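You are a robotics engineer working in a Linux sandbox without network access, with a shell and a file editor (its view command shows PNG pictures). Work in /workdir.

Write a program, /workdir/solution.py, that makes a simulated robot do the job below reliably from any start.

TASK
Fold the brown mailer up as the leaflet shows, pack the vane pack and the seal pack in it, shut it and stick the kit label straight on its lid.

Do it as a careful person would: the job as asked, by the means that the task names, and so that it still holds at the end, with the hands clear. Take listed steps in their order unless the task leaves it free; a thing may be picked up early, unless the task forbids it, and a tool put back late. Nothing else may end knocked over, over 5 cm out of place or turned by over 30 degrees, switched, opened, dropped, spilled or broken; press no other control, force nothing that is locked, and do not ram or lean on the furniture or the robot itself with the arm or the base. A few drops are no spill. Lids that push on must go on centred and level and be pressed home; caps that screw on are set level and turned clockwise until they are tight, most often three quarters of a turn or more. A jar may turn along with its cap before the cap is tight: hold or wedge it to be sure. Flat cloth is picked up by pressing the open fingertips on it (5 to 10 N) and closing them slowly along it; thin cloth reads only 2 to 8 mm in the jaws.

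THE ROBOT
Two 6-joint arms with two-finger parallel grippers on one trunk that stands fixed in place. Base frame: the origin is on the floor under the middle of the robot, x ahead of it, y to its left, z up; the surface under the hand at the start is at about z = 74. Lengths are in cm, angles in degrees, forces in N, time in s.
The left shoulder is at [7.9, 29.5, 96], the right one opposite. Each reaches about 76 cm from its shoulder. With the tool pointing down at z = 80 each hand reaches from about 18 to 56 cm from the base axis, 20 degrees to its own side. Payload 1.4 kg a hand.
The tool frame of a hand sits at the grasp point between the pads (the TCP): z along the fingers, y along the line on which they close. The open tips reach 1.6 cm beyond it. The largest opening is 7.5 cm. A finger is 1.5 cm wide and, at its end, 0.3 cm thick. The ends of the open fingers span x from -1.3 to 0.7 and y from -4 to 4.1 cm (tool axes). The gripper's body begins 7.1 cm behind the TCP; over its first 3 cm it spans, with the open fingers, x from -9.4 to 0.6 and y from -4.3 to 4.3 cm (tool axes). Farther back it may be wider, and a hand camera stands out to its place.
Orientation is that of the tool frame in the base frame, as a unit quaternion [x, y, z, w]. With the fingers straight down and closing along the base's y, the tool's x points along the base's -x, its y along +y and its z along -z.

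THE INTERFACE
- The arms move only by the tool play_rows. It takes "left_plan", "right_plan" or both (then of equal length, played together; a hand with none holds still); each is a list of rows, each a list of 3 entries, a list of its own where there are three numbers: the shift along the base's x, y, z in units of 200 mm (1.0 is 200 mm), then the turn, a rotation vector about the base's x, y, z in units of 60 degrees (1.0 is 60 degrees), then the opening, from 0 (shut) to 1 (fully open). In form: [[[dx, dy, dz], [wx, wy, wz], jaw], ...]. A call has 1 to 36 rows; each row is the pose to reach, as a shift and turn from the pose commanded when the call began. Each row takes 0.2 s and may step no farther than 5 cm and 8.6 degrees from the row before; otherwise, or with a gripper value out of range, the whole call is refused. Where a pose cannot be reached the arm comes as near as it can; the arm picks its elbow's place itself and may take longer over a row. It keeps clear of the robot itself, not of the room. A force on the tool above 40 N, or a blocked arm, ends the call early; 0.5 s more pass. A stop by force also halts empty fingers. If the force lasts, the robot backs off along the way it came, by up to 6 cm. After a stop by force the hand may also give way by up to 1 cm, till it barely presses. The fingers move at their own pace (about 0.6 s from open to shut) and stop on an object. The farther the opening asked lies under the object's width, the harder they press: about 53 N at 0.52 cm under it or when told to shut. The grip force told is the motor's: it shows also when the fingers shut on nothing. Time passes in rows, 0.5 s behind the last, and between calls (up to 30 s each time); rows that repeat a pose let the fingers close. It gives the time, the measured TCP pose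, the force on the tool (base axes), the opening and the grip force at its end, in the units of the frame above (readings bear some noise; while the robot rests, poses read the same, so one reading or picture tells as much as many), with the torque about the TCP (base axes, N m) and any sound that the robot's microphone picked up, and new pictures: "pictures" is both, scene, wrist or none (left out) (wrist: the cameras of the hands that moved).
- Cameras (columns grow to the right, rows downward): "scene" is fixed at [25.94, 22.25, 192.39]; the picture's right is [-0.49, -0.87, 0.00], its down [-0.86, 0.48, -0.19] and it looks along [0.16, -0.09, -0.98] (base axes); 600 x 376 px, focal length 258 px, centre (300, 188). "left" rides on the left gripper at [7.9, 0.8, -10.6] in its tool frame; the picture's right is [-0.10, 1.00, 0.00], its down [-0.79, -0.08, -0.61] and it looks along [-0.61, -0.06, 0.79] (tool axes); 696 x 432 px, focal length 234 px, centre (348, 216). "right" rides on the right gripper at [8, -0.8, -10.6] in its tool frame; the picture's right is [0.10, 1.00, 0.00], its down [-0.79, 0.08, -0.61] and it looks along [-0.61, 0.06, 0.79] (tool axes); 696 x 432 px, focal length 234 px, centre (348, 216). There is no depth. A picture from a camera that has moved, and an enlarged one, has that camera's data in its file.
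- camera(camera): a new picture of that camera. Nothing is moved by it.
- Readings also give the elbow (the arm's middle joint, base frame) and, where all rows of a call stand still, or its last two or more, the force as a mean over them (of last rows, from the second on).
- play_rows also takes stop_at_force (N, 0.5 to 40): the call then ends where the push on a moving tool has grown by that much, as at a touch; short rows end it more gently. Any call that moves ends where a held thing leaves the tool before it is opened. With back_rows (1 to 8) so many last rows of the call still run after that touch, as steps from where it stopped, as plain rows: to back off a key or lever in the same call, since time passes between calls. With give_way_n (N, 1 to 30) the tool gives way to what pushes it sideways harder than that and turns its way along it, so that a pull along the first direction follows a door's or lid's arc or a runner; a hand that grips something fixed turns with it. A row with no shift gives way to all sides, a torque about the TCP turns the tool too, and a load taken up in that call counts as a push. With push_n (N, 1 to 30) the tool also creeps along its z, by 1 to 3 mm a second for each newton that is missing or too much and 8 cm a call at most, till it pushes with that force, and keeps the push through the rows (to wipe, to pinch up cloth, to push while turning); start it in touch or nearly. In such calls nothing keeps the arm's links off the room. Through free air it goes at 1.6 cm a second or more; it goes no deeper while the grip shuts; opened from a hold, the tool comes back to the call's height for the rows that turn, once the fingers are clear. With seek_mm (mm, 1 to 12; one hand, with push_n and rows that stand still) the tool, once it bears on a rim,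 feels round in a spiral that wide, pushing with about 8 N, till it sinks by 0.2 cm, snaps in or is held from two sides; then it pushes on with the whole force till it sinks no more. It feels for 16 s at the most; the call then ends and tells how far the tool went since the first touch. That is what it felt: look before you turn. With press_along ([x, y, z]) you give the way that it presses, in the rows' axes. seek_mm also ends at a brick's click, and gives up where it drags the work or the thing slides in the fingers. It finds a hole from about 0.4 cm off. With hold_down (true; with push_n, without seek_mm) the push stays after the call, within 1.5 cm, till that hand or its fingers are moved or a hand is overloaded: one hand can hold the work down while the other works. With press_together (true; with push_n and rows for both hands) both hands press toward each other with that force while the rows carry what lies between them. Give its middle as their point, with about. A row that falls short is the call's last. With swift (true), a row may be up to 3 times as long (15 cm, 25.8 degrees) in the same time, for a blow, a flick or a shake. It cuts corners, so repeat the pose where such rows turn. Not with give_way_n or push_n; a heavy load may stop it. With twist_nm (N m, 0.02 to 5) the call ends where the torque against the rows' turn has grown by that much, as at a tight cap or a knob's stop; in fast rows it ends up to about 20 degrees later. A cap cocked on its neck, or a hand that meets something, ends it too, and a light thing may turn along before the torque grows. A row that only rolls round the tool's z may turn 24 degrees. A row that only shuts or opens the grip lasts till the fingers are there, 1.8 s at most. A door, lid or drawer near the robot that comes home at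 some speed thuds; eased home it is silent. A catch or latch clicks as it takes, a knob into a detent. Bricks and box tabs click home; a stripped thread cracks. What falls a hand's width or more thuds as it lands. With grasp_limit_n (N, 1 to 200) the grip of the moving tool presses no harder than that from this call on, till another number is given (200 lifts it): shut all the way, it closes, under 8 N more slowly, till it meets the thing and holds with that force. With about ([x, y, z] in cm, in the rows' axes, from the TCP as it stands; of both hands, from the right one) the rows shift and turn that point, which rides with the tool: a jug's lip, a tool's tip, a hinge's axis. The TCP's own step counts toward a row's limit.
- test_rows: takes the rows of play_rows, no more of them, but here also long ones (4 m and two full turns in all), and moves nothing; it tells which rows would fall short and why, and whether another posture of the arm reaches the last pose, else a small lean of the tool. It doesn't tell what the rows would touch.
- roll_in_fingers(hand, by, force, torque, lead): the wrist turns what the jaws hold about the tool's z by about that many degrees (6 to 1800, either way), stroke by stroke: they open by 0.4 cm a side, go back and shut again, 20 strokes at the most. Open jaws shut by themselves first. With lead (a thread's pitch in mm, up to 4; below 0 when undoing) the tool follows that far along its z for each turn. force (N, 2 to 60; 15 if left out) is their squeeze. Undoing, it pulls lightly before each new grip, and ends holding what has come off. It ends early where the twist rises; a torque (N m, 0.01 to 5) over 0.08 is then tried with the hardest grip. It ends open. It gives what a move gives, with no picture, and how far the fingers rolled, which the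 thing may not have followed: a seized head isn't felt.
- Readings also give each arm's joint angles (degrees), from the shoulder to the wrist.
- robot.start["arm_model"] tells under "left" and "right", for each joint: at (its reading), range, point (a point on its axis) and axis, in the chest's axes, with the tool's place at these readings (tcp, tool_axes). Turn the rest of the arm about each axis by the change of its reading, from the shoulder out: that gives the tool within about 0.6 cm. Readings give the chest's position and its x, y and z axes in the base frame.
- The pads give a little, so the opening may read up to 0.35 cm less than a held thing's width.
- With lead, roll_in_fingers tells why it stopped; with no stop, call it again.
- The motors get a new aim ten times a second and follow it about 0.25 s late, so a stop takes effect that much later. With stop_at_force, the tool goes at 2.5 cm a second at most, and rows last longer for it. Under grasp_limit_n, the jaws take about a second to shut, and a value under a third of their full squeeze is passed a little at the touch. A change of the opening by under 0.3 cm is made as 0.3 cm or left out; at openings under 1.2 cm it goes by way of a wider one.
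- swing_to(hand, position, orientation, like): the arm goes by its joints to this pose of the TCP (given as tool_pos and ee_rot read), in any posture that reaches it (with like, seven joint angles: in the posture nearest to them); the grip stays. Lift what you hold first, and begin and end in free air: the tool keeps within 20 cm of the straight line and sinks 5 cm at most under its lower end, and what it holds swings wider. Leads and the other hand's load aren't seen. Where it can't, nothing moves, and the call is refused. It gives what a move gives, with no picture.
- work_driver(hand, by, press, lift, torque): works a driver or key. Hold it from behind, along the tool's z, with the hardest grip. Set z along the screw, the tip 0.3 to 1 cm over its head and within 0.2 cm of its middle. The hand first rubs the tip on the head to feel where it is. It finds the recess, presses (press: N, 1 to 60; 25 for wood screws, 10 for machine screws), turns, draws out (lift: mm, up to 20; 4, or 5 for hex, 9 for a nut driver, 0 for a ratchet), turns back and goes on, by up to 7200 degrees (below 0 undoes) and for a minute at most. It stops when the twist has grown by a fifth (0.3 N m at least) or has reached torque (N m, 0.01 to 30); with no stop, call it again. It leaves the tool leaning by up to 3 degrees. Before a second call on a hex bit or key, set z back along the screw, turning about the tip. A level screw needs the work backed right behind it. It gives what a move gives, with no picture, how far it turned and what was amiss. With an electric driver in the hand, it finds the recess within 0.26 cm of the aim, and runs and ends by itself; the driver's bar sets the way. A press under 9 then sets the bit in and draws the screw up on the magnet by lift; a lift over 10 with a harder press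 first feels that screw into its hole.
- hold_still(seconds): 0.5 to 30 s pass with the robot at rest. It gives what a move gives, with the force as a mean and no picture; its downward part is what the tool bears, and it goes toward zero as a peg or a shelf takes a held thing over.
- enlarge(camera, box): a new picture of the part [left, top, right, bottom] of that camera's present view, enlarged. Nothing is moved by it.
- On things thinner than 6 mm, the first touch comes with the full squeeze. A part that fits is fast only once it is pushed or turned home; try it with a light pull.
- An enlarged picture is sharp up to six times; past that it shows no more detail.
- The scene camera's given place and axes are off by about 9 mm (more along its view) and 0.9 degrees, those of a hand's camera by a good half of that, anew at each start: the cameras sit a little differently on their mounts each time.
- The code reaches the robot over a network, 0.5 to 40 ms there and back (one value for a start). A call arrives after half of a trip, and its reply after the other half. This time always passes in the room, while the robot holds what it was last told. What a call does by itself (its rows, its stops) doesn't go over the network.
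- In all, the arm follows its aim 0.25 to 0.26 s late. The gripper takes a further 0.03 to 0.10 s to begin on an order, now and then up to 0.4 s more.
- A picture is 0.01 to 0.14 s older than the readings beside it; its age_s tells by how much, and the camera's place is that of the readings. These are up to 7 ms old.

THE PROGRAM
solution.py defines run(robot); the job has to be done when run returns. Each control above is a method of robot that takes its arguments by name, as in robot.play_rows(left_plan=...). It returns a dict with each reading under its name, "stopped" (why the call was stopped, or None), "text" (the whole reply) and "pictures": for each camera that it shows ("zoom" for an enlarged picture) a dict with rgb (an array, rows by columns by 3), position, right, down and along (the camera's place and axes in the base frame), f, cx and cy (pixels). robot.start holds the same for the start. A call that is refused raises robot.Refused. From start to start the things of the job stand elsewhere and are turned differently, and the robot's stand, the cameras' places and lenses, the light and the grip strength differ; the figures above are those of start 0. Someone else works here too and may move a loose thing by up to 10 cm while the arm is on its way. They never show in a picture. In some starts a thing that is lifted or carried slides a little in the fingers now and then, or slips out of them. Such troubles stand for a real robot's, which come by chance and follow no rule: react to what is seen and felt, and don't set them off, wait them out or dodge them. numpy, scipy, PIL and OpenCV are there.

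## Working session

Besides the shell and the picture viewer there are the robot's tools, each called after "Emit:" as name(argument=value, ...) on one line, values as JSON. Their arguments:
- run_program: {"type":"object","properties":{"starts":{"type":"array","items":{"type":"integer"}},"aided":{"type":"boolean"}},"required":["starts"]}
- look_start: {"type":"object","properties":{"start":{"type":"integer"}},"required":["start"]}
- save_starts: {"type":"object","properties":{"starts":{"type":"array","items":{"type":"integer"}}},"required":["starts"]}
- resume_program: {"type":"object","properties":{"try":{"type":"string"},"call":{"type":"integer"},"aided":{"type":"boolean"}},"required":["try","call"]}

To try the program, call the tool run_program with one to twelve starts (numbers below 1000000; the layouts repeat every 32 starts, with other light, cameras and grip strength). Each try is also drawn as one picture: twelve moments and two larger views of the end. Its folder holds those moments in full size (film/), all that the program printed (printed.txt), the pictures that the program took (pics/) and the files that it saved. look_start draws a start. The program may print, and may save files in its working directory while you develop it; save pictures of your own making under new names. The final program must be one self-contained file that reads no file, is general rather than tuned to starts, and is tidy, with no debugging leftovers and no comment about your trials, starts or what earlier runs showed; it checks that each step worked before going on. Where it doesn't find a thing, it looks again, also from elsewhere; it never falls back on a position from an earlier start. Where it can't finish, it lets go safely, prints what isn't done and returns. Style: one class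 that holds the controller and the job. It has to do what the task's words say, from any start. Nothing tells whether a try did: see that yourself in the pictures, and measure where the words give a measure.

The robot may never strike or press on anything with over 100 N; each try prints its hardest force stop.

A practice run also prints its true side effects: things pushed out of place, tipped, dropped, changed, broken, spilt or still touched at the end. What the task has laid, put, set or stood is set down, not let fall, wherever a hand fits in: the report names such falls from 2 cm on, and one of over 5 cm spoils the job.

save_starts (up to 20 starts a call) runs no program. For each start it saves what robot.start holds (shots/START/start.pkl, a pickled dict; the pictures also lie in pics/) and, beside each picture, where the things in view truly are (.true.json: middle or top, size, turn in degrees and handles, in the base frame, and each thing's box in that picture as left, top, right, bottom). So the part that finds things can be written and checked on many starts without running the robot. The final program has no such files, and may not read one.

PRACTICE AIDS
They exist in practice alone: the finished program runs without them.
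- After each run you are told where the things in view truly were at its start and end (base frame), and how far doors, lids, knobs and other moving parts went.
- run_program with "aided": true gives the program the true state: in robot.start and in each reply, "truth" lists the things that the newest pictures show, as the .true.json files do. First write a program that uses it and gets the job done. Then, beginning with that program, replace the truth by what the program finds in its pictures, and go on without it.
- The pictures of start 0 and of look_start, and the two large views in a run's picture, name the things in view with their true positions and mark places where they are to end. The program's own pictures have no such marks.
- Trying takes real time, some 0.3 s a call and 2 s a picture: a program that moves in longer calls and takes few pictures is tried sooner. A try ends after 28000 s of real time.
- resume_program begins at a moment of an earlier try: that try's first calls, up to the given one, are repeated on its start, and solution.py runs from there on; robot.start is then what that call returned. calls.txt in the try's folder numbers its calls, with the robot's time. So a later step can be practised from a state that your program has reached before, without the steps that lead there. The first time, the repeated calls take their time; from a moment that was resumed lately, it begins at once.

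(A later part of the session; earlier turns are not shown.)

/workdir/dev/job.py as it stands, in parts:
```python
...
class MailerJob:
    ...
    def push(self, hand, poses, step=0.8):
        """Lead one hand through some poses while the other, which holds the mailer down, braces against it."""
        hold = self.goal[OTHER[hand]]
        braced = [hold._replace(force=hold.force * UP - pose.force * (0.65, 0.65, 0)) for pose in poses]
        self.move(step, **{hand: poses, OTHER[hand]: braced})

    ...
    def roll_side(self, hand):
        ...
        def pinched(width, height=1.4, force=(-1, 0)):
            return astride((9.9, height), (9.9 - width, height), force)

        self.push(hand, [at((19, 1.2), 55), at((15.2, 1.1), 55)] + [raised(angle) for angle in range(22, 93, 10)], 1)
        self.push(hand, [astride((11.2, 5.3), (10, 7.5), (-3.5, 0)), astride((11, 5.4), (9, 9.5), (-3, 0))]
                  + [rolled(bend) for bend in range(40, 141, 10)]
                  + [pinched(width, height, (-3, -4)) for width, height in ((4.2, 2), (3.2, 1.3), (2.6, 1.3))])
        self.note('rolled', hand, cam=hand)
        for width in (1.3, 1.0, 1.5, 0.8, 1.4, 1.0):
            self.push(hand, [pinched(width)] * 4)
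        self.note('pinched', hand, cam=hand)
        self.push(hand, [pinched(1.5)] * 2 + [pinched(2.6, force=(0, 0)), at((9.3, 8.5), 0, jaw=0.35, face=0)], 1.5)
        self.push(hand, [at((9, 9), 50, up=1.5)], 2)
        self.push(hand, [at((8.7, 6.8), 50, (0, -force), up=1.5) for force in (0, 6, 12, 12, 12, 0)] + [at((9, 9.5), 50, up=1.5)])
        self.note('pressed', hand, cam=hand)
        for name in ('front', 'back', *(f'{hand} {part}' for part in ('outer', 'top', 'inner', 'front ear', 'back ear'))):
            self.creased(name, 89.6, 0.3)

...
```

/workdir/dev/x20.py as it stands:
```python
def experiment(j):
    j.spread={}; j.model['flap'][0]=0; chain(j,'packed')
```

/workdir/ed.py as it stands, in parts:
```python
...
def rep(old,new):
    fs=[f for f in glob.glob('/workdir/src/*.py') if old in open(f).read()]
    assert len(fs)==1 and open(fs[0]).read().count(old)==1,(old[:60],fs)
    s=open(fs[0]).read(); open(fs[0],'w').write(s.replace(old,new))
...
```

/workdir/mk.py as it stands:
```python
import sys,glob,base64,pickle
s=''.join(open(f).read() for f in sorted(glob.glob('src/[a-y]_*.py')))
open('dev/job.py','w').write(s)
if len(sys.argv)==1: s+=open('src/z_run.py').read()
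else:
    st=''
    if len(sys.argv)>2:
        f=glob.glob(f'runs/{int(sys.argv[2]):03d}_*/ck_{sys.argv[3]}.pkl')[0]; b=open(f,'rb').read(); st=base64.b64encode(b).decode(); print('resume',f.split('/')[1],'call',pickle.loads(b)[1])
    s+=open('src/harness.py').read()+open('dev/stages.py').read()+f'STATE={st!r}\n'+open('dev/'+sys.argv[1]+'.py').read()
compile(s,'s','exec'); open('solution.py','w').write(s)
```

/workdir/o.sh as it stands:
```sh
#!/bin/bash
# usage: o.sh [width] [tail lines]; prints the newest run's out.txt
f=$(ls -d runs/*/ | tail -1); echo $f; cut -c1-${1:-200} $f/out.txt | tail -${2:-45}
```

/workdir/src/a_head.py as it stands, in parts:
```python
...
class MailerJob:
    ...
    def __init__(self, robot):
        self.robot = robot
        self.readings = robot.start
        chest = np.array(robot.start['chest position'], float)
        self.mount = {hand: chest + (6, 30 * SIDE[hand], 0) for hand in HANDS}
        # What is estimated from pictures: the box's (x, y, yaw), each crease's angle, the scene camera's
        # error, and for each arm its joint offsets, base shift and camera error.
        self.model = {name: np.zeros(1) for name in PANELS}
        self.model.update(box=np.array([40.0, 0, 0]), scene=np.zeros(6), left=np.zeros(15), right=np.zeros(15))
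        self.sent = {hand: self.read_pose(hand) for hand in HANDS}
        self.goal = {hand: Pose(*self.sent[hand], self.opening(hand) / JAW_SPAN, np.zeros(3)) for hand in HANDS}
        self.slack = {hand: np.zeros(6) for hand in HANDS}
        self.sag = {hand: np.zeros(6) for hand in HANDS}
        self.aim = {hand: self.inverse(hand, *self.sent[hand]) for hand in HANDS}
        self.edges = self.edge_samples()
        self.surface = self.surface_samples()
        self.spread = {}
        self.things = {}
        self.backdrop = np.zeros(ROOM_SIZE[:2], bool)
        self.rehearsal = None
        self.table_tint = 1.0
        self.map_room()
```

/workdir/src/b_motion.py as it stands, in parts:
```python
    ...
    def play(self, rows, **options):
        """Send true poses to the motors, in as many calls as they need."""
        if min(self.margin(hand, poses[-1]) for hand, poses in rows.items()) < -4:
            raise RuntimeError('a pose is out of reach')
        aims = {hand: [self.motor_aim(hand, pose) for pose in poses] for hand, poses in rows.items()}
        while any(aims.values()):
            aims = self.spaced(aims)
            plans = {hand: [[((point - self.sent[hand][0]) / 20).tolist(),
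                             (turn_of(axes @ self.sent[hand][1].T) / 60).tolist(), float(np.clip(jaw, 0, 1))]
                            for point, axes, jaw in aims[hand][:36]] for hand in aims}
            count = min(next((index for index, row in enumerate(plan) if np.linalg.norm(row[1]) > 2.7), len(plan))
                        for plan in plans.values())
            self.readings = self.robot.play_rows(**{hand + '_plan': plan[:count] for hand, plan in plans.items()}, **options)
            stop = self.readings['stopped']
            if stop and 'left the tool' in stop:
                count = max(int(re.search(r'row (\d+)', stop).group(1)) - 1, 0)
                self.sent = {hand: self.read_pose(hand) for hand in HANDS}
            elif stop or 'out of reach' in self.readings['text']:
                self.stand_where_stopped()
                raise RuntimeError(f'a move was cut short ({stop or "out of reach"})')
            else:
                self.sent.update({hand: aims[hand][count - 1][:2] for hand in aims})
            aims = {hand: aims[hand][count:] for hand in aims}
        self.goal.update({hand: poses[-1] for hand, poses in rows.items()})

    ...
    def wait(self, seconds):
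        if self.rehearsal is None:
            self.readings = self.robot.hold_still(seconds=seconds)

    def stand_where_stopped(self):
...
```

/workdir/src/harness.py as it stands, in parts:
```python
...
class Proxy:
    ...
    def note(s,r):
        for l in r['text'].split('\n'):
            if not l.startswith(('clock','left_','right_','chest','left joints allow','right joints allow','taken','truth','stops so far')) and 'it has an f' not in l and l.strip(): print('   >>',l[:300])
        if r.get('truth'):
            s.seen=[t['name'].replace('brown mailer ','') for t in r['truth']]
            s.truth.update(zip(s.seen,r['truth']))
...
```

```bash
cd /workdir; ./o.sh 200 120
```

```text
runs/086_start5/
154 #113 caught  box [36.3, -0.6] -4.0 tilt 0 r [ -2.68 -12.4    0.14] want [ -2.6  -12.95   0.23] F [-0.45 -9.45  0.3 ] w 0.0
160 #116 pried front=6 box [36.3, -0.6] -4.0 tilt 0 r [-1.08 -6.48  5.01] want [ -2.6  -11.04   4.86] F [-0.61 -1.34  0.2 ] w 0.0
174 #127 caught front=6 box [36.3, -0.6] -4.0 tilt 0 r [ -2.95 -12.54   0.22] want [ -2.6  -12.95   0.23] F [ 1.59 -8.61 -0.2 ] w 0.0
180 #130 pried front=52 box [36.3, -0.6] -4.0 tilt 0 r [ -2.9  -10.38   4.67] want [ -2.6  -11.04   4.86] F [-1.95 -6.75  1.9 ] w 0.0
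195 #137 caught front=26? box [36.4, -0.6] -4.0 tilt 0 l [-0.51 30.23 -0.01] want [-0.   30.7   0.23] F [-0.42  9.19  1.9 ] w 0.0
200 #140 pried front=26? flap=42 box [36.4, -0.6] -4.0 tilt 0 l [-0.37 28.84  3.95] want [-0.   28.99  4.36] F [-0.36  6.79 -0.9 ] w 0.0
212 #146 pinched front=26? flap=30 box [36.4, -0.4] -4.0 tilt 0 l [-0.31 27.12  1.92] want [ 0.  27.4  2. ] F [-0.92  0.34  0.5 ] w 0.2
224 #149 110 front=26? flap=110 box [36.4, -0.4] -4.0 tilt 0 l [-0.19 23.72  3.05] want [ 0.   23.57  3.12] F [-1.21  3.03 -0.5 ] w 0.2 r [ 0.05 15.05  0.41] want [-0.  15.4  0.3] F [ 0.59 -1.36 15.1 
228 #151 30 front=26? flap=31 box [36.3, -0.4] -4.0 tilt 0 l [-0.27 27.18  1.81] want [ 0.  27.2  1.8] F [ 2.11  2.95 -1.6 ] w 0.2 r [ 0.05 15.08  0.41] want [-0.  15.4  0.3] F [-0.45 -0.73 15.5 ] w 0
244 #156 70 front=26 back=76 lid=6 flap=2 box [36.3, 0.0] -2.0 tilt 0 l [-0.03 10.09 21.38] want [ 0.    9.91 20.73] F [ 1.45  0.8  -6.8 ] w 0.2 r [-0.46  3.    0.24] want [-0.   3.   0.3] F [-1.07  0
250 #160 let go front=26 back=37 flap=20 box [36.3, 0.0] -4.0 tilt 0 l [-0.29 24.72 19.35] want [ 0.   24.98 19.56] F [-6.3  -4.64 -1.6 ] w 4.49
257 #165 under front=26 back=49 flap=20? box [36.4, 0.0] -4.0 tilt 0 l [-0.49  9.53  3.39] want [0.   9.76 3.16] F [ 2.83  1.19 -4.5 ] w 0.0
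298 #178 done front=25 back=90 flap=26 lbe=-21 rbe=-39? box [36.3, 0.0] -4.0 tilt 0 l [-0.23 18.05 11.98] want [ 0.   18.26 11.85] F [ 3.66 -0.75 -2.2 ] w 0.0
303 #183 == back front=25 back=90? flap=26 lbe=-20 rbe=-21? box [36.3, 0.0] -4.0 tilt 0
model [36.09 -0.03 -3.36] {'front': 24, 'flap': 20, 'back': 90, 'lid': -1, 'lbe': -18, 'rbe': -20}
CHECKPOINT back call 184 clock 304.3
place [ 43.   0. -90.] 2.6765118802866645
325 #193 == A front=25? back=87? flap=23? lbe=-20? rbe=-20? box [42.5, -0.6] -90.0 tilt 0
model [ 42.28  -0.65 -89.5 ] {'front': 26, 'flap': 24, 'back': 88, 'lid': -1, 'lbe': -20, 'rbe': -22}
CHECKPOINT A call 194 clock 326.6
376 #208 done front=92 back=87 flap=23? lfe=-29 lbe=-20? rfe=-29 rbe=-20 box [42.7, -0.5] -91.0 tilt 0 l [-2.7  -9.34  9.76] want [-2.6  -9.3   9.95] F [-0.41 -0.6  -1.3 ] w 0.0 r [4.7  1.44 0.51] wan
384 #213 == front front=92? back=87? flap=23? lfe=-29 lbe=-20? rfe=-29 rbe=-20? box [42.7, -0.5] -91.0 tilt 0
model [ 42.49  -0.54 -90.76] {'front': 87, 'flap': 24, 'back': 87, 'lid': -1, 'lbe': -21, 'rbe': -22, 'lfe': -14, 'rfe': -14}
CHECKPOINT front call 214 clock 385.0
place [ 41.  -4. -90.] 2.2870834875401087
431 #236 ear front=90 back=85 flap=23? lfe=97 lbe=-20 rfe=-28 rbe=-20 box [41.3, -4.0] -90.0 tilt 0 l [-12.39  -3.12   1.41] want [-12.31  -2.81   1.4 ] F [ 0.07 -2.4  -0.1 ] w 0.0
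454 #247 ear front=90 back=75 flap=23? lfe=78 lbe=88 rfe=-28 rbe=-20? box [41.3, -3.9] -90.0 tilt 0 l [-12.42   2.88   1.22] want [-12.31   2.81   1.4 ] F [ 0.38 -1.5   1.1 ] w 0.0
459 #249 squared front=90 back=75? flap=23? lfe=78 lbe=88 rfe=-28 rbe=-20 box [41.3, -3.9] -90.0 tilt 0 l [-13.     8.54   3.5 ] want [-13.    8.5   3.5] F [ 1.21 -7.51  2.3 ] w 0.0
472 #255 caught front=90 back=90 flap=23? lfe=92 lbe=88 rfe=-28 rbe=-20 box [41.3, -3.9] -90.0 tilt 0 l [-23.2   -0.02   0.11] want [-23.6    0.     0.23] F [-3.98  1.35  1.1 ] w 0.0
475 #257 47 front=90 back=90? flap=23? lfe=92 lbe=88 lo=15 lt=14 li=13 rfe=-28 rbe=-20 box [41.3, -4.0] -90.0 tilt 0 l [-21.41   0.15   6.24] want [-21.3    0.     6.66] F [-2.18  1.53 -0.6 ] w 0.0
483 #261 curled front=90 back=90 flap=23? lfe=92? lbe=88? lo=3 lt=41 rfe=-28 rbe=-20 box [41.3, -3.9] -90.0 tilt 0 l [-23.56  -0.07   1.29] want [-23.17   0.     1.25] F [-0.47  2.21 -2.5 ] w 0.0
494 #264 rolled front=90 back=87 flap=23? lfe=92 lbe=90 lo=90 lt=94 li=68 rfe=-28 rbe=-20? box [41.5, -4.3] -91.0 tilt 0 l [-8.18  0.3   1.8 ] want [-8.6 -0.   1.3] F [1.76 5.08 3.5 ] w 2.57
   >> stopped in row 4 (left hand): the held thing left the tool; the commanded pose is now the measured one
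   >> stopped in row 3 (left hand): the held thing left the tool; the commanded pose is now the measured one
   >> stopped in row 2 (left hand): the held thing left the tool; the commanded pose is now the measured one
505 #274 pinched front=90 back=87 flap=23? lfe=90 lbe=90 lo=90 lt=69 li=109 rfe=-28 rbe=-20? box [41.6, -4.2] -91.0 tilt 0 l [-9.2   0.37  1.72] want [-9.4  0.   1.4] F [-0.8   0.21  1.6 ] w 1.08
513 #278 pressed front=90 back=87? flap=23? lfe=89 lbe=87 lo=51 lt=53 li=62 rfe=-28 rbe=-20? box [41.6, -4.2] -91.0 tilt 0 l [-8.2   0.08  8.02] want [-8.25  0.    8.06] F [0.23 2.5  0.1 ] w 0.0
522 #285 == left flap=23? lo=51? lt=53 li=62 rfe=-28 rbe=-20 box [41.5, -4.0] -90.0 tilt 0
model [ 41.37  -4.12 -90.4 ] {'flap': 32, 'lid': -7, 'rbe': -23, 'rfe': -14}
CHECKPOINT left call 286 clock 523.2
place [ 41.  10. -90.] 2.287083487540123
574 #308 ear flap=23? lfe=99 lbe=124 lo=64 lt=37 li=80 rfe=18 rbe=-20? box [46.9, 10.7] -67.0 tilt 0 r [12.55 -2.96  1.23] want [12.31 -2.81  1.4 ] F [-0.49  4.2  -2.9 ] w 0.0
599 #319 ear flap=23? lfe=114 lo=72 lt=41 li=74 rfe=-70 rbe=-20 box [45.5, 11.3] -72.0 tilt 0 r [12.55  2.87  1.36] want [12.31  2.81  1.4 ] F [ 0.6 -2.8  0.9] w 0.0
604 #321 squared flap=23? lfe=113 lo=73 lt=40 li=74 rfe=-70 rbe=-20 box [45.4, 11.3] -72.0 tilt 0 r [13.17  8.19  2.94] want [13.   8.5  3.5] F [-1.11 -4.1   1.2 ] w 0.0
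616 #327 caught back=85 flap=23? lfe=113 lo=74 lt=40 li=73 rfe=-70 rbe=-20? box [45.5, 11.5] -71.0 tilt 0 r [19.63  0.59  0.29] want [23.6  -0.    0.23] F [ 0.2 -0.2 -0.4] w 0.0
624 #332 caught back=85 flap=23? lfe=112 lo=74 lt=40 li=73 rfe=-70 rbe=-20? box [45.5, 11.5] -71.0 tilt 0 r [19.74  0.97  0.37] want [23.6  -0.    0.23] F [-0.2  1.2  0. ] w 0.0
632 #337 caught back=85 flap=23? lfe=111 lo=74 lt=40 li=73 rfe=-70 rbe=-20? box [45.5, 11.5] -71.0 tilt 0 r [19.52  0.65  0.4 ] want [23.6  -0.    0.23] F [-2.2  2.8 -0.8] w 0.0
640 #342 caught back=85 flap=23? lfe=110 lo=74 lt=40 li=73 rfe=-70 rbe=-20? box [45.5, 11.5] -71.0 tilt 0 r [19.49  0.99  0.37] want [23.6  -0.    0.23] F [-2.59  5.6  -0.3 ] w 0.0
648 #347 caught back=85 flap=23? lfe=109 lo=74 lt=40 li=73 rfe=-69 rbe=-20? box [45.4, 11.4] -72.0 tilt 0 r [19.38  0.67  0.35] want [23.6  -0.    0.23] F [-1.   2.2 -1.3] w 0.0
EXC RuntimeError('the right flap does not rise') [('experiment', 1476), ('chain', 1473), ('f', 1459), ('fold_side', 1344), ('curl_side', 1296)]
real 602 cpu 15
```

```bash
cd /workdir && for r in 076 077 078 079 080 081 082 083; do echo "== $r"; grep -hE "rolled|pinched|pressed|click| w[0-9]|test|grip " runs/${r}_start5/out.txt | sed -E 's/ (front|back|flap|lfe|lbe|rfe|rbe)=[-0-9?]+//g; s/box \[[^]]*\] [-0-9.]+ tilt 0//; s/want \[[^]]*\]//' | cut -c1-150 | head -16; done
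```

```text
== 076
504 #298 pinched lo=90 lt=79 li=89  l [-8.39  0.25  3.79]  F [-3.83 -3.06 10.  ] w 1.5
507 #300 rolled lo=54 lt=56 li=47  l [-9.44 -2.78  8.92]  F [ 2.94  4.27 -2.2 ] w 3.78
== 077
   grip 1.7
508 #297 w3 lo=90 lt=97 li=52  l [-7.74  0.5   3.45]  F [-1.91 -0.88  5.  ] w 3.04
   grip 2.8
510 #300 w2.2 lo=90 lt=91 li=70  l [-8.13  0.56  3.44]  F [-2.41 -0.88  1.6 ] w 2.2
   grip 2.7
512 #303 w1.8 lo=90 lt=87 li=77  l [-8.27  0.57  3.45]  F [-1.2  -0.29  2.3 ] w 1.89
   grip 8.0
516 #309 w1.5 lo=90 lt=83 li=83  l [-8.29  0.57  3.45]  F [-1.5   0.41  1.6 ] w 1.76
   grip 27.0
== 078
508 #297 w4.5 lo=90 lt=99 li=32  l [-6.99  0.21  3.77]  F [-1.4   0.01  5.2 ] w 4.49
   grip 2.0
510 #300 w4.2 lo=90 lt=99 li=43  l [-7.13  0.25  2.58]  F [-1.41 -0.99  4.9 ] w 4.2
   grip 1.5
512 #303 w3.2 lo=90 lt=99 li=57  l [-7.6   0.19  1.53]  F [-2.5  -0.17  3.9 ] w 3.23
   grip 1.6
514 #306 w2.3 lo=89 lt=91 li=72  l [-8.03  0.22  1.61]  F [-0.98  1.71  2.6 ] w 2.44
   grip 14.3
   grip 8.8
   grip 15.8
   grip 35.4
   grip 35.5
   grip 34.9
   grip 0.1
== 079
   grip 1.3
   grip 58.9
   grip 0.8
   grip 41.5
   grip 41.7
   grip 41.4
   grip 42.7
   grip 41.5
== 080
509 #298 hard grip 58.7 lo=90 lt=70 li=110  l [-8.96  0.36  2.63]  F [-0.1  0.4  0.8] w 0.86
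512 #301 light grip 58.9 lo=90 lt=75 li=105  l [-9.    0.29  2.6 ]  F [-0.29  0.6   0.4 ] w 0.86
516 #307 down6 grip 59.7 lo=90 lt=75 li=105  l [-8.97  0.17  2.32]  F [ 0.7   0.09 13.7 ] w 0.86
518 #310 down12 grip 59.1 lo=90 lt=75 li=105  l [-9.    0.11  2.18]  F [ 0.69 -0.81 18.8 ] w 0.86
520 #313 down18 grip 58.5 lo=90 lt=75 li=105  l [-8.9  -0.08  1.99]  F [-1.42 -2.19 25.1 ] w 0.86
522 #316 open grip 0.0 lo=90 lt=79 li=101  l [-9.1   0.35  2.55]  F [-0.81 -0.99  1.  ] w 2.44
529 #323 clear grip 44.9 lo=90 lt=79 li=100  l [-8.2   0.01  7.59]  F [ 1.   -0.01  0.9 ] w 0.0
   >> heard: click, click
531 #326 top3 grip 45.7 lo=90 lt=83 li=96  l [-7.3  -0.11  6.44]  F [-0.2  0.   6.7] w 0.0
533 #329 top10 grip 44.9 lo=90 lt=88 li=91  l [-7.35 -0.2   6.1 ]  F [-0.83 -3.09 13.6 ] w 0.0
535 #332 top20 grip 44.9 lo=90 lt=94 li=86  l [-7.41 -0.57  5.63]  F [-0.32 -2.3  20.5 ] w 0.0
538 #335 off grip 45.7 lo=90 lt=94 li=85  l [-8.14 -0.    8.02]  F [-0.19  0.5  -1.4 ] w 0.0
== 081
513 #300 w1.3 grip 4.9 lo=90 lt=70 li=108  l [-8.81  0.25  1.93]  F [1.21 0.89 2.6 ] w 1.12
515 #303 w2.0 grip 0.1 lo=90 lt=70 li=108  l [-8.79  0.22  1.92]  F [-1.1   0.11  0.5 ] w 2.02
517 #306 w1.15 grip 1.5 lo=90 lt=70 li=108  l [-8.81  0.25  1.91]  F [0.41 0.6  1.2 ] w 1.17
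520 #309 w2.0 grip 0.1 lo=90 lt=70 li=108  l [-8.78  0.22  1.89]  F [-0.1  0.3  1. ] w 1.96
523 #313 w1.05 grip 1.5 lo=90 lt=78 li=101  l [-8.94  0.21  1.89]  F [-0.39  0.6   0.4 ] w 1.03
526 #316 w2.0 grip 0.0 lo=90 lt=78 li=101  l [-8.76  0.17  1.82]  F [0.61 0.89 0.8 ] w 2.05
528 #319 w0.95 grip 4.4 lo=90 lt=80 li=101  l [-8.99  0.11  1.82]  F [-1.21 -0.89  1.6 ] w 0.95
531 #322 w2.0 grip 0.1 lo=90 lt=79 li=100  l [-8.99  0.1   1.82]  F [-1.39  0.71  0.9 ] w 1.96
   >> heard: click, click
533 #325 w0.8 grip 12.4 lo=90 lt=80 li=100  l [-8.98  0.13  1.83]  F [-0.49  0.9   0.7 ] w 0.92
536 #328 w2.5 grip 0.2 lo=90 lt=80 li=99  l [-8.94  0.1   1.83]  F [-1.1  -0.09  1.7 ] w 2.53
539 #331 test grip 6.1 lo=90 lt=81 li=99  l [-8.98  0.17  1.81]  F [-0.59  1.11  1.1 ] w 0.95
== 082
503 #284 rolled lo=90 lt=98 li=62  l [-8.03  0.13  1.87]  F [0.71 1.69 4.7 ] w 2.71
   >> heard: click, click
512 #292 pinched lo=90 lt=82 li=98  l [-9.24  0.09  1.47]  F [0.51 0.9  0.5 ] w 0.99
520 #296 pressed lo=90 lt=89 li=90  l [-8.19 -0.04  8.1 ]  F [ 0.21  0.8  -2.  ] w 0.0
640 #350 rolled lo=90 lt=89 li=91  r [ 7.38 -1.    0.8 ]  F [-2.38  1.43  0.8 ] w 2.57
648 #357 pinched lo=90 lt=89 li=91  r [ 9.   -0.48  1.35]  F [-2.88  1.73 -2.7 ] w 1.03
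656 #361 pressed lo=90 lt=89 li=91  r [ 8.63 -0.44  7.7 ]  F [-0.79  0.71 -1.7 ] w 0.0
== 083
644 #354 rolled lo=90 lt=89 li=90 ro=89 rt=97 ri=65  r [ 7.68 -0.19  1.78]  F [-3.26  4.43  2.6 ] w 2.66
656 #364 pinched lo=90 lt=89 li=90 ro=90 rt=78 ri=101  r [8.77 0.13 1.99]  F [-4.16  4.14 -0.4 ] w 1.03
   >> heard: click, click
664 #368 pressed lo=90 lt=89 li=90 ro=90 rt=84 ri=95  r [ 7.91 -0.36  8.27]  F [-0.8   0.21 -2.  ] w 0.0
```

```bash
cd /workdir && for r in 078 079; do echo "== $r"; cat runs/${r}_start5/out.txt | sed -E 's/ (front|back|flap|rfe|rbe)=[-0-9?]+//g; s/box \[[^]]*\] [-0-9.]+ tilt 0//; s/want \[[^]]*\]//' | cut -c1-150 | tail -22; done; sed -n 262,280p runs/086_start5/calls.txt
```

```text
== 078
508 #297 w4.5 lo=90 lt=99 li=32 lfe=92 lbe=90  l [-6.99  0.21  3.77]  F [-1.4   0.01  5.2 ] w 4.49
   grip 2.0
510 #300 w4.2 lo=90 lt=99 li=43 lfe=92 lbe=90  l [-7.13  0.25  2.58]  F [-1.41 -0.99  4.9 ] w 4.2
   grip 1.5
512 #303 w3.2 lo=90 lt=99 li=57 lfe=91 lbe=90  l [-7.6   0.19  1.53]  F [-2.5  -0.17  3.9 ] w 3.23
   grip 1.6
514 #306 w2.3 lo=89 lt=91 li=72 lfe=90 lbe=90  l [-8.03  0.22  1.61]  F [-0.98  1.71  2.6 ] w 2.44
   grip 14.3
518 #310 s12 lo=89 lt=88 li=77 lfe=90 lbe=89  l [-8.13  0.26  1.63]  F [0.01 0.8  2.6 ] w 2.33
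   grip 8.8
521 #313 s20 lo=89 lt=84 li=82 lfe=90 lbe=90  l [-8.17  0.26  1.64]  F [-0.09  0.7   2.3 ] w 2.18
   grip 15.8
524 #319 s35 lo=90 lt=71 li=109 lfe=90 lbe=90  l [-8.77  0.24  1.59]  F [-1.08  1.71  2.9 ] w 0.88
   grip 35.4
527 #322 s200 lo=90 lt=71 li=109 lfe=90 lbe=90  l [-8.77  0.23  1.59]  F [0.02 2.3  3.  ] w 0.88
   grip 35.5
530 #328 s12 lo=90 lt=71 li=109 lfe=90 lbe=90  l [-8.78  0.22  1.59]  F [-1.68  1.72  3.1 ] w 0.88
   grip 34.9
533 #331 open lo=90 lt=78 li=101 lfe=90 lbe=90  l [-9.67 -0.14  1.43]  F [0.9  0.09 1.1 ] w 2.97
   grip 0.1
real 54 cpu 2
== 079
   grip 1.3
   >> stopped in row 1 (left hand): the held thing left the tool; the commanded pose is now the measured one
514 #303 s200 lo=90 lt=68 li=112 lfe=90 lbe=90  l [-8.9   0.03  1.4 ]  F [-1.29  1.01  2.5 ] w 0.84
   grip 58.9
518 #309 open lo=89 lt=74 li=95 lfe=90 lbe=90  l [-9.21  0.03  1.4 ]  F [ 1.71  1.08 -0.5 ] w 3.06
   grip 0.8
527 #320 top5 lo=58 lt=50 li=68 lfe=100 lbe=108  l [-7.18  0.5   7.03]  F [-3.11 -1.27 10.4 ] w 0.0
   grip 41.5
[]
529 #323 top10 lo=59 lt=47 li=71 lfe=108 lbe=114  l [-7.05  0.35  6.76]  F [-0.82 -2.09 13.2 ] w 0.0
   grip 41.7
[]
531 #326 top16 lo=60 lt=43 li=75 lfe=111 lbe=117  l [-6.94  0.19  6.45]  F [-1.72 -2.08 19.3 ] w 0.0
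   grip 41.4
[]
533 #329 top22 lo=62 lt=40 li=78 lfe=117 lbe=123  l [-6.93 -0.3   5.72]  F [-2.2   0.02 23.3 ] w 0.0
   grip 42.7
[]
535 #332 off lo=51 lt=50 li=63 lfe=96 lbe=87  l [-7.68  0.44  8.1 ]  F [ 0.63  2.89 -2.2 ] w 0.0
   grip 41.5
dict_keys(['stopped', 'text', 'clock', 'left_tool_pos', 'left_ee_rot', 'left_contact_force', 'left_mean force', 'left_ft_torque', 'left_grip_width', '
real 62 cpu 2
262 486.9 s play_rows
263 493.7 s play_rows
264 493.7 s camera
265 495.2 s play_rows
266 496.1 s play_rows
267 497.5 s play_rows
268 498.8 s play_rows
269 500.1 s play_rows
270 501.5 s play_rows
271 503.1 s play_rows
272 504.0 s play_rows
273 505.1 s play_rows
274 505.2 s camera
275 507.3 s play_rows
276 509.5 s play_rows
277 512.6 s play_rows
278 512.6 s camera
279 513.8 s play_rows
280 515.1 s play_rows
```

```bash
cd /workdir && cat > /tmp/e.py <<'E'
import sys; sys.path.insert(0,'/workdir')
from ed import *
rep('''        for width in (1.3, 1.0, 1.5, 0.8, 1.4, 1.0):
            self.push(hand, [pinched(width)] * 4)
        self.note('pinched', hand, cam=hand)
''','''        clicks = self.clicks
        self.push(hand, [pinched(1.2)] * 4)
        self.note('1.2', hand, cam=hand)
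        for width in (0.95, 0.8, 1.05, 0.9, 0.65):
            self.push(hand, [pinched(1.6)] * 2 + [pinched(1.6, 2.7)] * 2 + [pinched(width, 2.7)] * 5)
            self.note(f'{width}', hand, cam=hand)
            self.push(hand, [pinched(width, 1.2, (-1, -10))] * 3, 0.4)
            self.note('dragged', hand, cam=hand)
            if self.clicks > clicks + 1:
                break
''')
rep("            self.readings = self.robot.play_rows(**{hand + '_plan': plan[:count] for hand, plan in plans.items()}, **options)\n",
    "            self.take(self.robot.play_rows(**{hand + '_plan': plan[:count] for hand, plan in plans.items()}, **options))\n")
rep("            self.readings = self.robot.hold_still(seconds=seconds)\n",
'''            self.take(self.robot.hold_still(seconds=seconds))

    def take(self, reply):
        """Keep the readings of a reply, and count the clicks that it tells of."""
        self.readings = reply
        self.clicks += sum(line.count('click') for line in reply['text'].splitlines() if line.startswith('heard'))
''')
rep("        self.rehearsal = None\n        self.table_tint","        self.rehearsal = None\n        self.clicks = 0\n        self.table_tint")
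E
python /tmp/e.py; echo "def experiment(j):
    chain(j,'right')" > dev/x20.py; python mk.py x20 86 front
```

```text
resume 086_start5 call 214
```

Emit:
resume_program(try="086_start5", call=214, aided=true)

```text
start 5: the program ran to its end; ended at 662 s after 139 calls; force stops 0; side effects: none; picture: runs/087_start5/film.png
truly, at the start (base frame, cm): brown mailer middle [38.9, -1.4, 74.1], turned -93.0 degrees; vane pack middle [37.3, 35.7, 74.9], turned -81.0 degrees; brown mailer inside top [39.3, -1.4, 74.3], turned -93.0 degrees; seal pack middle [53.7, 22.4, 74.8], turned 74.0 degrees; kit label middle [55.7, -31.2, 81.5], turned -119.0 degrees; brown mailer right front ear middle [29.1, -13.2, 74.1], turned to -0.0 degrees (shut 90.0, open 0.0); brown mailer right outer wall middle [38.3, -14.4, 74.1], turned to 0.0 degrees (shut 90.0, open 0.0); brown mailer right wall top middle [38.2, -18.0, 74.1], turned to 0.0 degrees (shut 90.0, open 0.0); brown mailer front wall middle [29.6, -0.9, 74.1], turned to 0.0 degrees (shut 90.0, open 0.0); brown mailer right inner wall middle [38.0, -21.5, 74.1], turned to 0.0 degrees (shut 90.0, open 0.0); brown mailer right back ear middle [47.6, -14.0, 74.1], turned to 0.0 degrees (shut 90.0, open 0.0); brown mailer back wall middle [48.3, -1.8, 74.1], turned to -0.0 degrees (shut 90.0, open 0.0); brown mailer left front ear middle [30.2, 11.3, 74.1], turned to -0.0 degrees (shut 90.0, open 0.0); brown mailer left outer wall middle [39.5, 11.7, 74.1], turned to 0.0 degrees (shut 90.0, open 0.0); brown mailer right lid wing middle [57.1, -13.3, 74.1], turned to 0.0 degrees (shut 90.0, open 0.0); brown mailer lid middle [57.5, -2.2, 74.1], turned to -0.0 degrees (shut 90.0, open 0.0)
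truly, at the end (base frame, cm): brown mailer middle [40.9, 10.7, 74.1], turned -89.0 degrees; vane pack middle [28.6, 54.2, 74.9], turned -180.0 degrees; brown mailer inside top [41.3, 10.7, 74.3], turned -89.0 degrees; seal pack middle [40.5, 54.1, 74.8], turned 1.0 degrees; kit label middle [55.7, -31.2, 81.5], turned -119.0 degrees; brown mailer left lid wing middle [47.2, 21.9, 86.7], turned to 0.1 degrees (shut 90.0, open 0.0); brown mailer left wall top middle [40.8, 20.2, 80.7], turned to 86.2 degrees (shut 90.0, open 0.0); brown mailer left front ear middle [37.4, 20.2, 77.3], turned to 89.5 degrees (shut 90.0, open 0.0); brown mailer left outer wall middle [40.8, 20.6, 77.4], turned to 89.6 degrees (shut 90.0, open 0.0); brown mailer left inner wall middle [40.8, 19.8, 77.5], turned to 93.2 degrees (shut 90.0, open 0.0); brown mailer left back ear middle [44.3, 20.3, 77.3], turned to 89.5 degrees (shut 90.0, open 0.0); brown mailer tuck flap middle [46.5, 10.8, 95.3], turned to 22.8 degrees (shut 90.0, open 0.0); label feeder middle [58.6, -32.8, 77.7], turned -119.0 degrees; brown mailer front wall middle [34.8, 10.6, 77.4], turned to 90.1 degrees (shut 90.0, open 0.0); brown mailer lid middle [47.3, 10.8, 86.6], turned to -1.1 degrees (shut 90.0, open 0.0); brown mailer back wall middle [47.1, 10.8, 77.4], turned to 89.3 degrees (shut 90.0, open 0.0)
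truly, parts that move: brown mailer right front ear turns from 90 (shut) to 0 (open) degrees: -0 at the start, -52.5 to 172 on the way, 89.5 at the end; brown mailer right outer wall turns from 90 (shut) to 0 (open) degrees: 0 at the start, 0 to 89.9 on the way, 89.6 at the end; brown mailer right wall top turns from 90 (shut) to 0 (open) degrees: 0 at the start, 0 to 97.8 on the way, 90.8 at the end; brown mailer front wall turns from 90 (shut) to 0 (open) degrees: 0 at the start, 0 to 153.1 on the way, 90.1 at the end; brown mailer right inner wall turns from 90 (shut) to 0 (open) degrees: 0 at the start, 0 to 109.4 on the way, 88.6 at the end; brown mailer right back ear turns from 90 (shut) to 0 (open) degrees: 0 at the start, -39.3 to 157.2 on the way, 89.5 at the end; brown mailer back wall turns from 90 (shut) to 0 (open) degrees: -0 at the start, -0 to 149.6 on the way, 89.3 at the end; brown mailer left front ear turns from 90 (shut) to 0 (open) degrees: -0 at the start, -52.5 to 172 on the way, 89.5 at the end
```

```bash
cd /workdir; cat > o.sh <<'E'
#!/bin/bash
# usage: o.sh [width] [tail lines] [names to drop]; prints the newest run's out.txt
f=$(ls -d runs/*/ | tail -1); echo $f; sed -E "s/ (${3:-zzz})=[-0-9?]+//g; s/ tilt 0//; s/  +/ /g; s/\[ /[/g; s/; the commanded pose is now the measured one//" $f/out.txt | cut -c1-${1:-200} | tail -${2:-45}
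E
./o.sh 170 120 "flap|front|back"
```

```text
runs/087_start5/
place [41. -4. -90.] 2.2870834875401087
431 #236 ear lfe=98 lbe=-20 rfe=-28 rbe=-20 box [41.6, -4.2] -91.0 l [-12.39 -2.97 1.46] want [-12.31 -2.81 1.4 ] F [1.14 3.39 -0.7 ] w 0.0
454 #247 ear lfe=78 lbe=85 rfe=-28 rbe=-20? box [41.5, -4.1] -91.0 l [-12.46 2.87 1.28] want [-12.31 2.81 1.4 ] F [0.16 -3.5 1.5 ] w 0.0
460 #249 squared lfe=78 lbe=85 rfe=-28 rbe=-20 box [41.5, -4.1] -90.0 l [-13. 8.58 3.4 ] want [-13. 8.5 3.5] F [0.56 -3.51 1.1 ] w 0.0
472 #255 caught lfe=89 lbe=85 rfe=-28 rbe=-20 box [41.5, -4.1] -91.0 l [-23. -0.19 0.12] want [-23.6 0. 0.23] F [-7.63 -2.62 -1.3 ] w 0.0
475 #257 47 lfe=89 lbe=85 lo=16 lt=13 li=12 rfe=-28 rbe=-20 box [41.6, -4.1] -91.0 l [-21.27 -0.06 6.2 ] want [-21.3 0. 6.66] F [-3.66 -5.46 -0.4 ] w 0.0
483 #261 curled lfe=89? lbe=85? lo=3 lt=39 rfe=-28 rbe=-20 box [41.6, -4.1] -91.0 l [-23.54 -0.18 1.32] want [-23.17 0. 1.25] F [0.47 -2.61 2.9 ] w 0.0
 >> stopped in row 31 (left hand): the held thing left the tool
495 #265 rolled lfe=90 lbe=90 lo=90 lt=83 li=80 rfe=-28 rbe=-20? box [41.7, -4.2] -91.0 l [-8.06 0.23 1.59] want [-8.6 0. 1.3] F [-1.8 0.42 4.2 ] w 2.62
 >> stopped in row 4 (left hand): the held thing left the tool
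498 #268 1.2 lfe=90 lbe=90 lo=90 lt=70 li=108 rfe=-28 rbe=-20? box [41.7, -4.1] -90.0 l [-9.05 0.3 1.69] want [-9.3 0. 1.4] F [1.02 1.99 -1.7 ] w 1.23
501 #270 0.95 lfe=90 lbe=90 lo=90 lt=70 li=110 rfe=-28 rbe=-20? box [41.7, -4.1] -90.0 l [-9.26 -0.01 2.56] want [-9.43 0. 2.7 ] F [1.62 2.18 -1.7 ] w 0.95
 >> heard: click, click
502 #272 dragged lfe=90 lbe=90 lo=90 lt=83 li=98 rfe=-28 rbe=-20? box [41.7, -4.1] -90.0 l [-9.2 -0.43 0.77] want [-9.43 0. 1.2 ] F [0.91 0.79 7.3 ] w 0.95
510 #276 pressed lfe=90 lbe=90 lo=90 lt=86 li=93 rfe=-28 rbe=-20? box [41.7, -4.1] -90.0 l [-7.92 -0.14 8.18] want [-8.25 -0. 8.06] F [1.12 1.69 -3.6 ] w 0.0
519 #283 == left rfe=-28 rbe=-20 box [41.5, -4.0] -90.0
model [41.36 -4.04 -89.93] {'flap': 28, 'lid': -3, 'rbe': -22, 'rfe': -14}
CHECKPOINT left call 284 clock 520.7
place [41. 10. -90.] 2.2870834875401123
574 #306 ear rfe=97 rbe=-20 box [41.1, 10.3] -91.0 r [12.59 -3.19 1.12] want [12.31 -2.81 1.4 ] F [-1.58 2.61 -2.6 ] w 0.0
596 #317 ear rfe=77 rbe=89 rw=-1 box [41.2, 10.4] -90.0 r [12.56 2.62 1.2 ] want [12.31 2.81 1.4 ] F [-0.63 -4.2 1.6 ] w 0.0
602 #319 squared rfe=77 rbe=89 rw=-1 box [41.2, 10.4] -90.0 r [13.32 8.1 3.08] want [13. 8.5 3.5] F [-0.4 -0.4 -0.7] w 0.0
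614 #325 caught rfe=84 rbe=89 rw=-1? box [41.1, 10.4] -90.0 r [22.93 -0.35 0.2 ] want [23.6 0. 0.23] F [6.29 -1.25 2.8 ] w 0.0
617 #327 47 rfe=84 rbe=89 rw=-1? ro=14 rt=13 ri=12 box [41.2, 10.5] -89.0 r [21.39 -0.05 5.84] want [21.3 -0. 6.66] F [1.52 2.29 -0.3 ] w 0.0
625 #331 curled rfe=84 rbe=89? rw=-1? rt=44 box [41.1, 10.5] -89.0 r [23.2 -0.07 0.85] want [23.17 -0. 1.25] F [-1.03 -4.49 3.2 ] w 0.0
636 #334 rolled rfe=90 rbe=90 rw=-1? ro=89 rt=98 ri=64 box [41.1, 11.0] -88.0 r [7.55 0.04 1.77] want [8.6 -0. 1.3] F [2.38 -3.12 4.7 ] w 2.68
 >> stopped in row 4 (right hand): the held thing left the tool
638 #337 1.2 rfe=90 rbe=90 rw=-1? ro=90 rt=69 ri=109 box [41.1, 11.0] -88.0 r [8.5 0.54 2.1 ] want [9.3 -0. 1.4] F [1.09 -1.31 0.8 ] w 1.32
641 #339 0.95 rfe=90 rbe=90 rw=-1 ro=90 rt=76 ri=104 box [41.1, 11.0] -89.0 r [8.71 0.33 2.73] want [9.42 -0. 2.7 ] F [-1.99 1.81 -0.8 ] w 0.97
 >> heard: click, click
643 #341 dragged rfe=90 rbe=90 rw=-1? ro=90 rt=84 ri=97 box [41.1, 10.9] -89.0 r [8.8 -0.13 0.7 ] want [9.42 -0. 1.2 ] F [-1.8 0.11 8.3 ] w 0.97
651 #345 pressed rfe=90 rbe=90 rw=-1 ro=90 rt=91 ri=89 box [41.1, 10.9] -89.0 r [7.87 0.4 8.23] want [8.25 -0. 8.06] F [-0.19 1.1 -2.3 ] w 0.0
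660 #352 == right lid=-1 rw=-1? box [40.9, 10.7] -89.0
model [40.74 10.66 -89.09] {'flap': 27, 'lid': -3}
CHECKPOINT right call 353 clock 661.5
real 420 cpu 14
```

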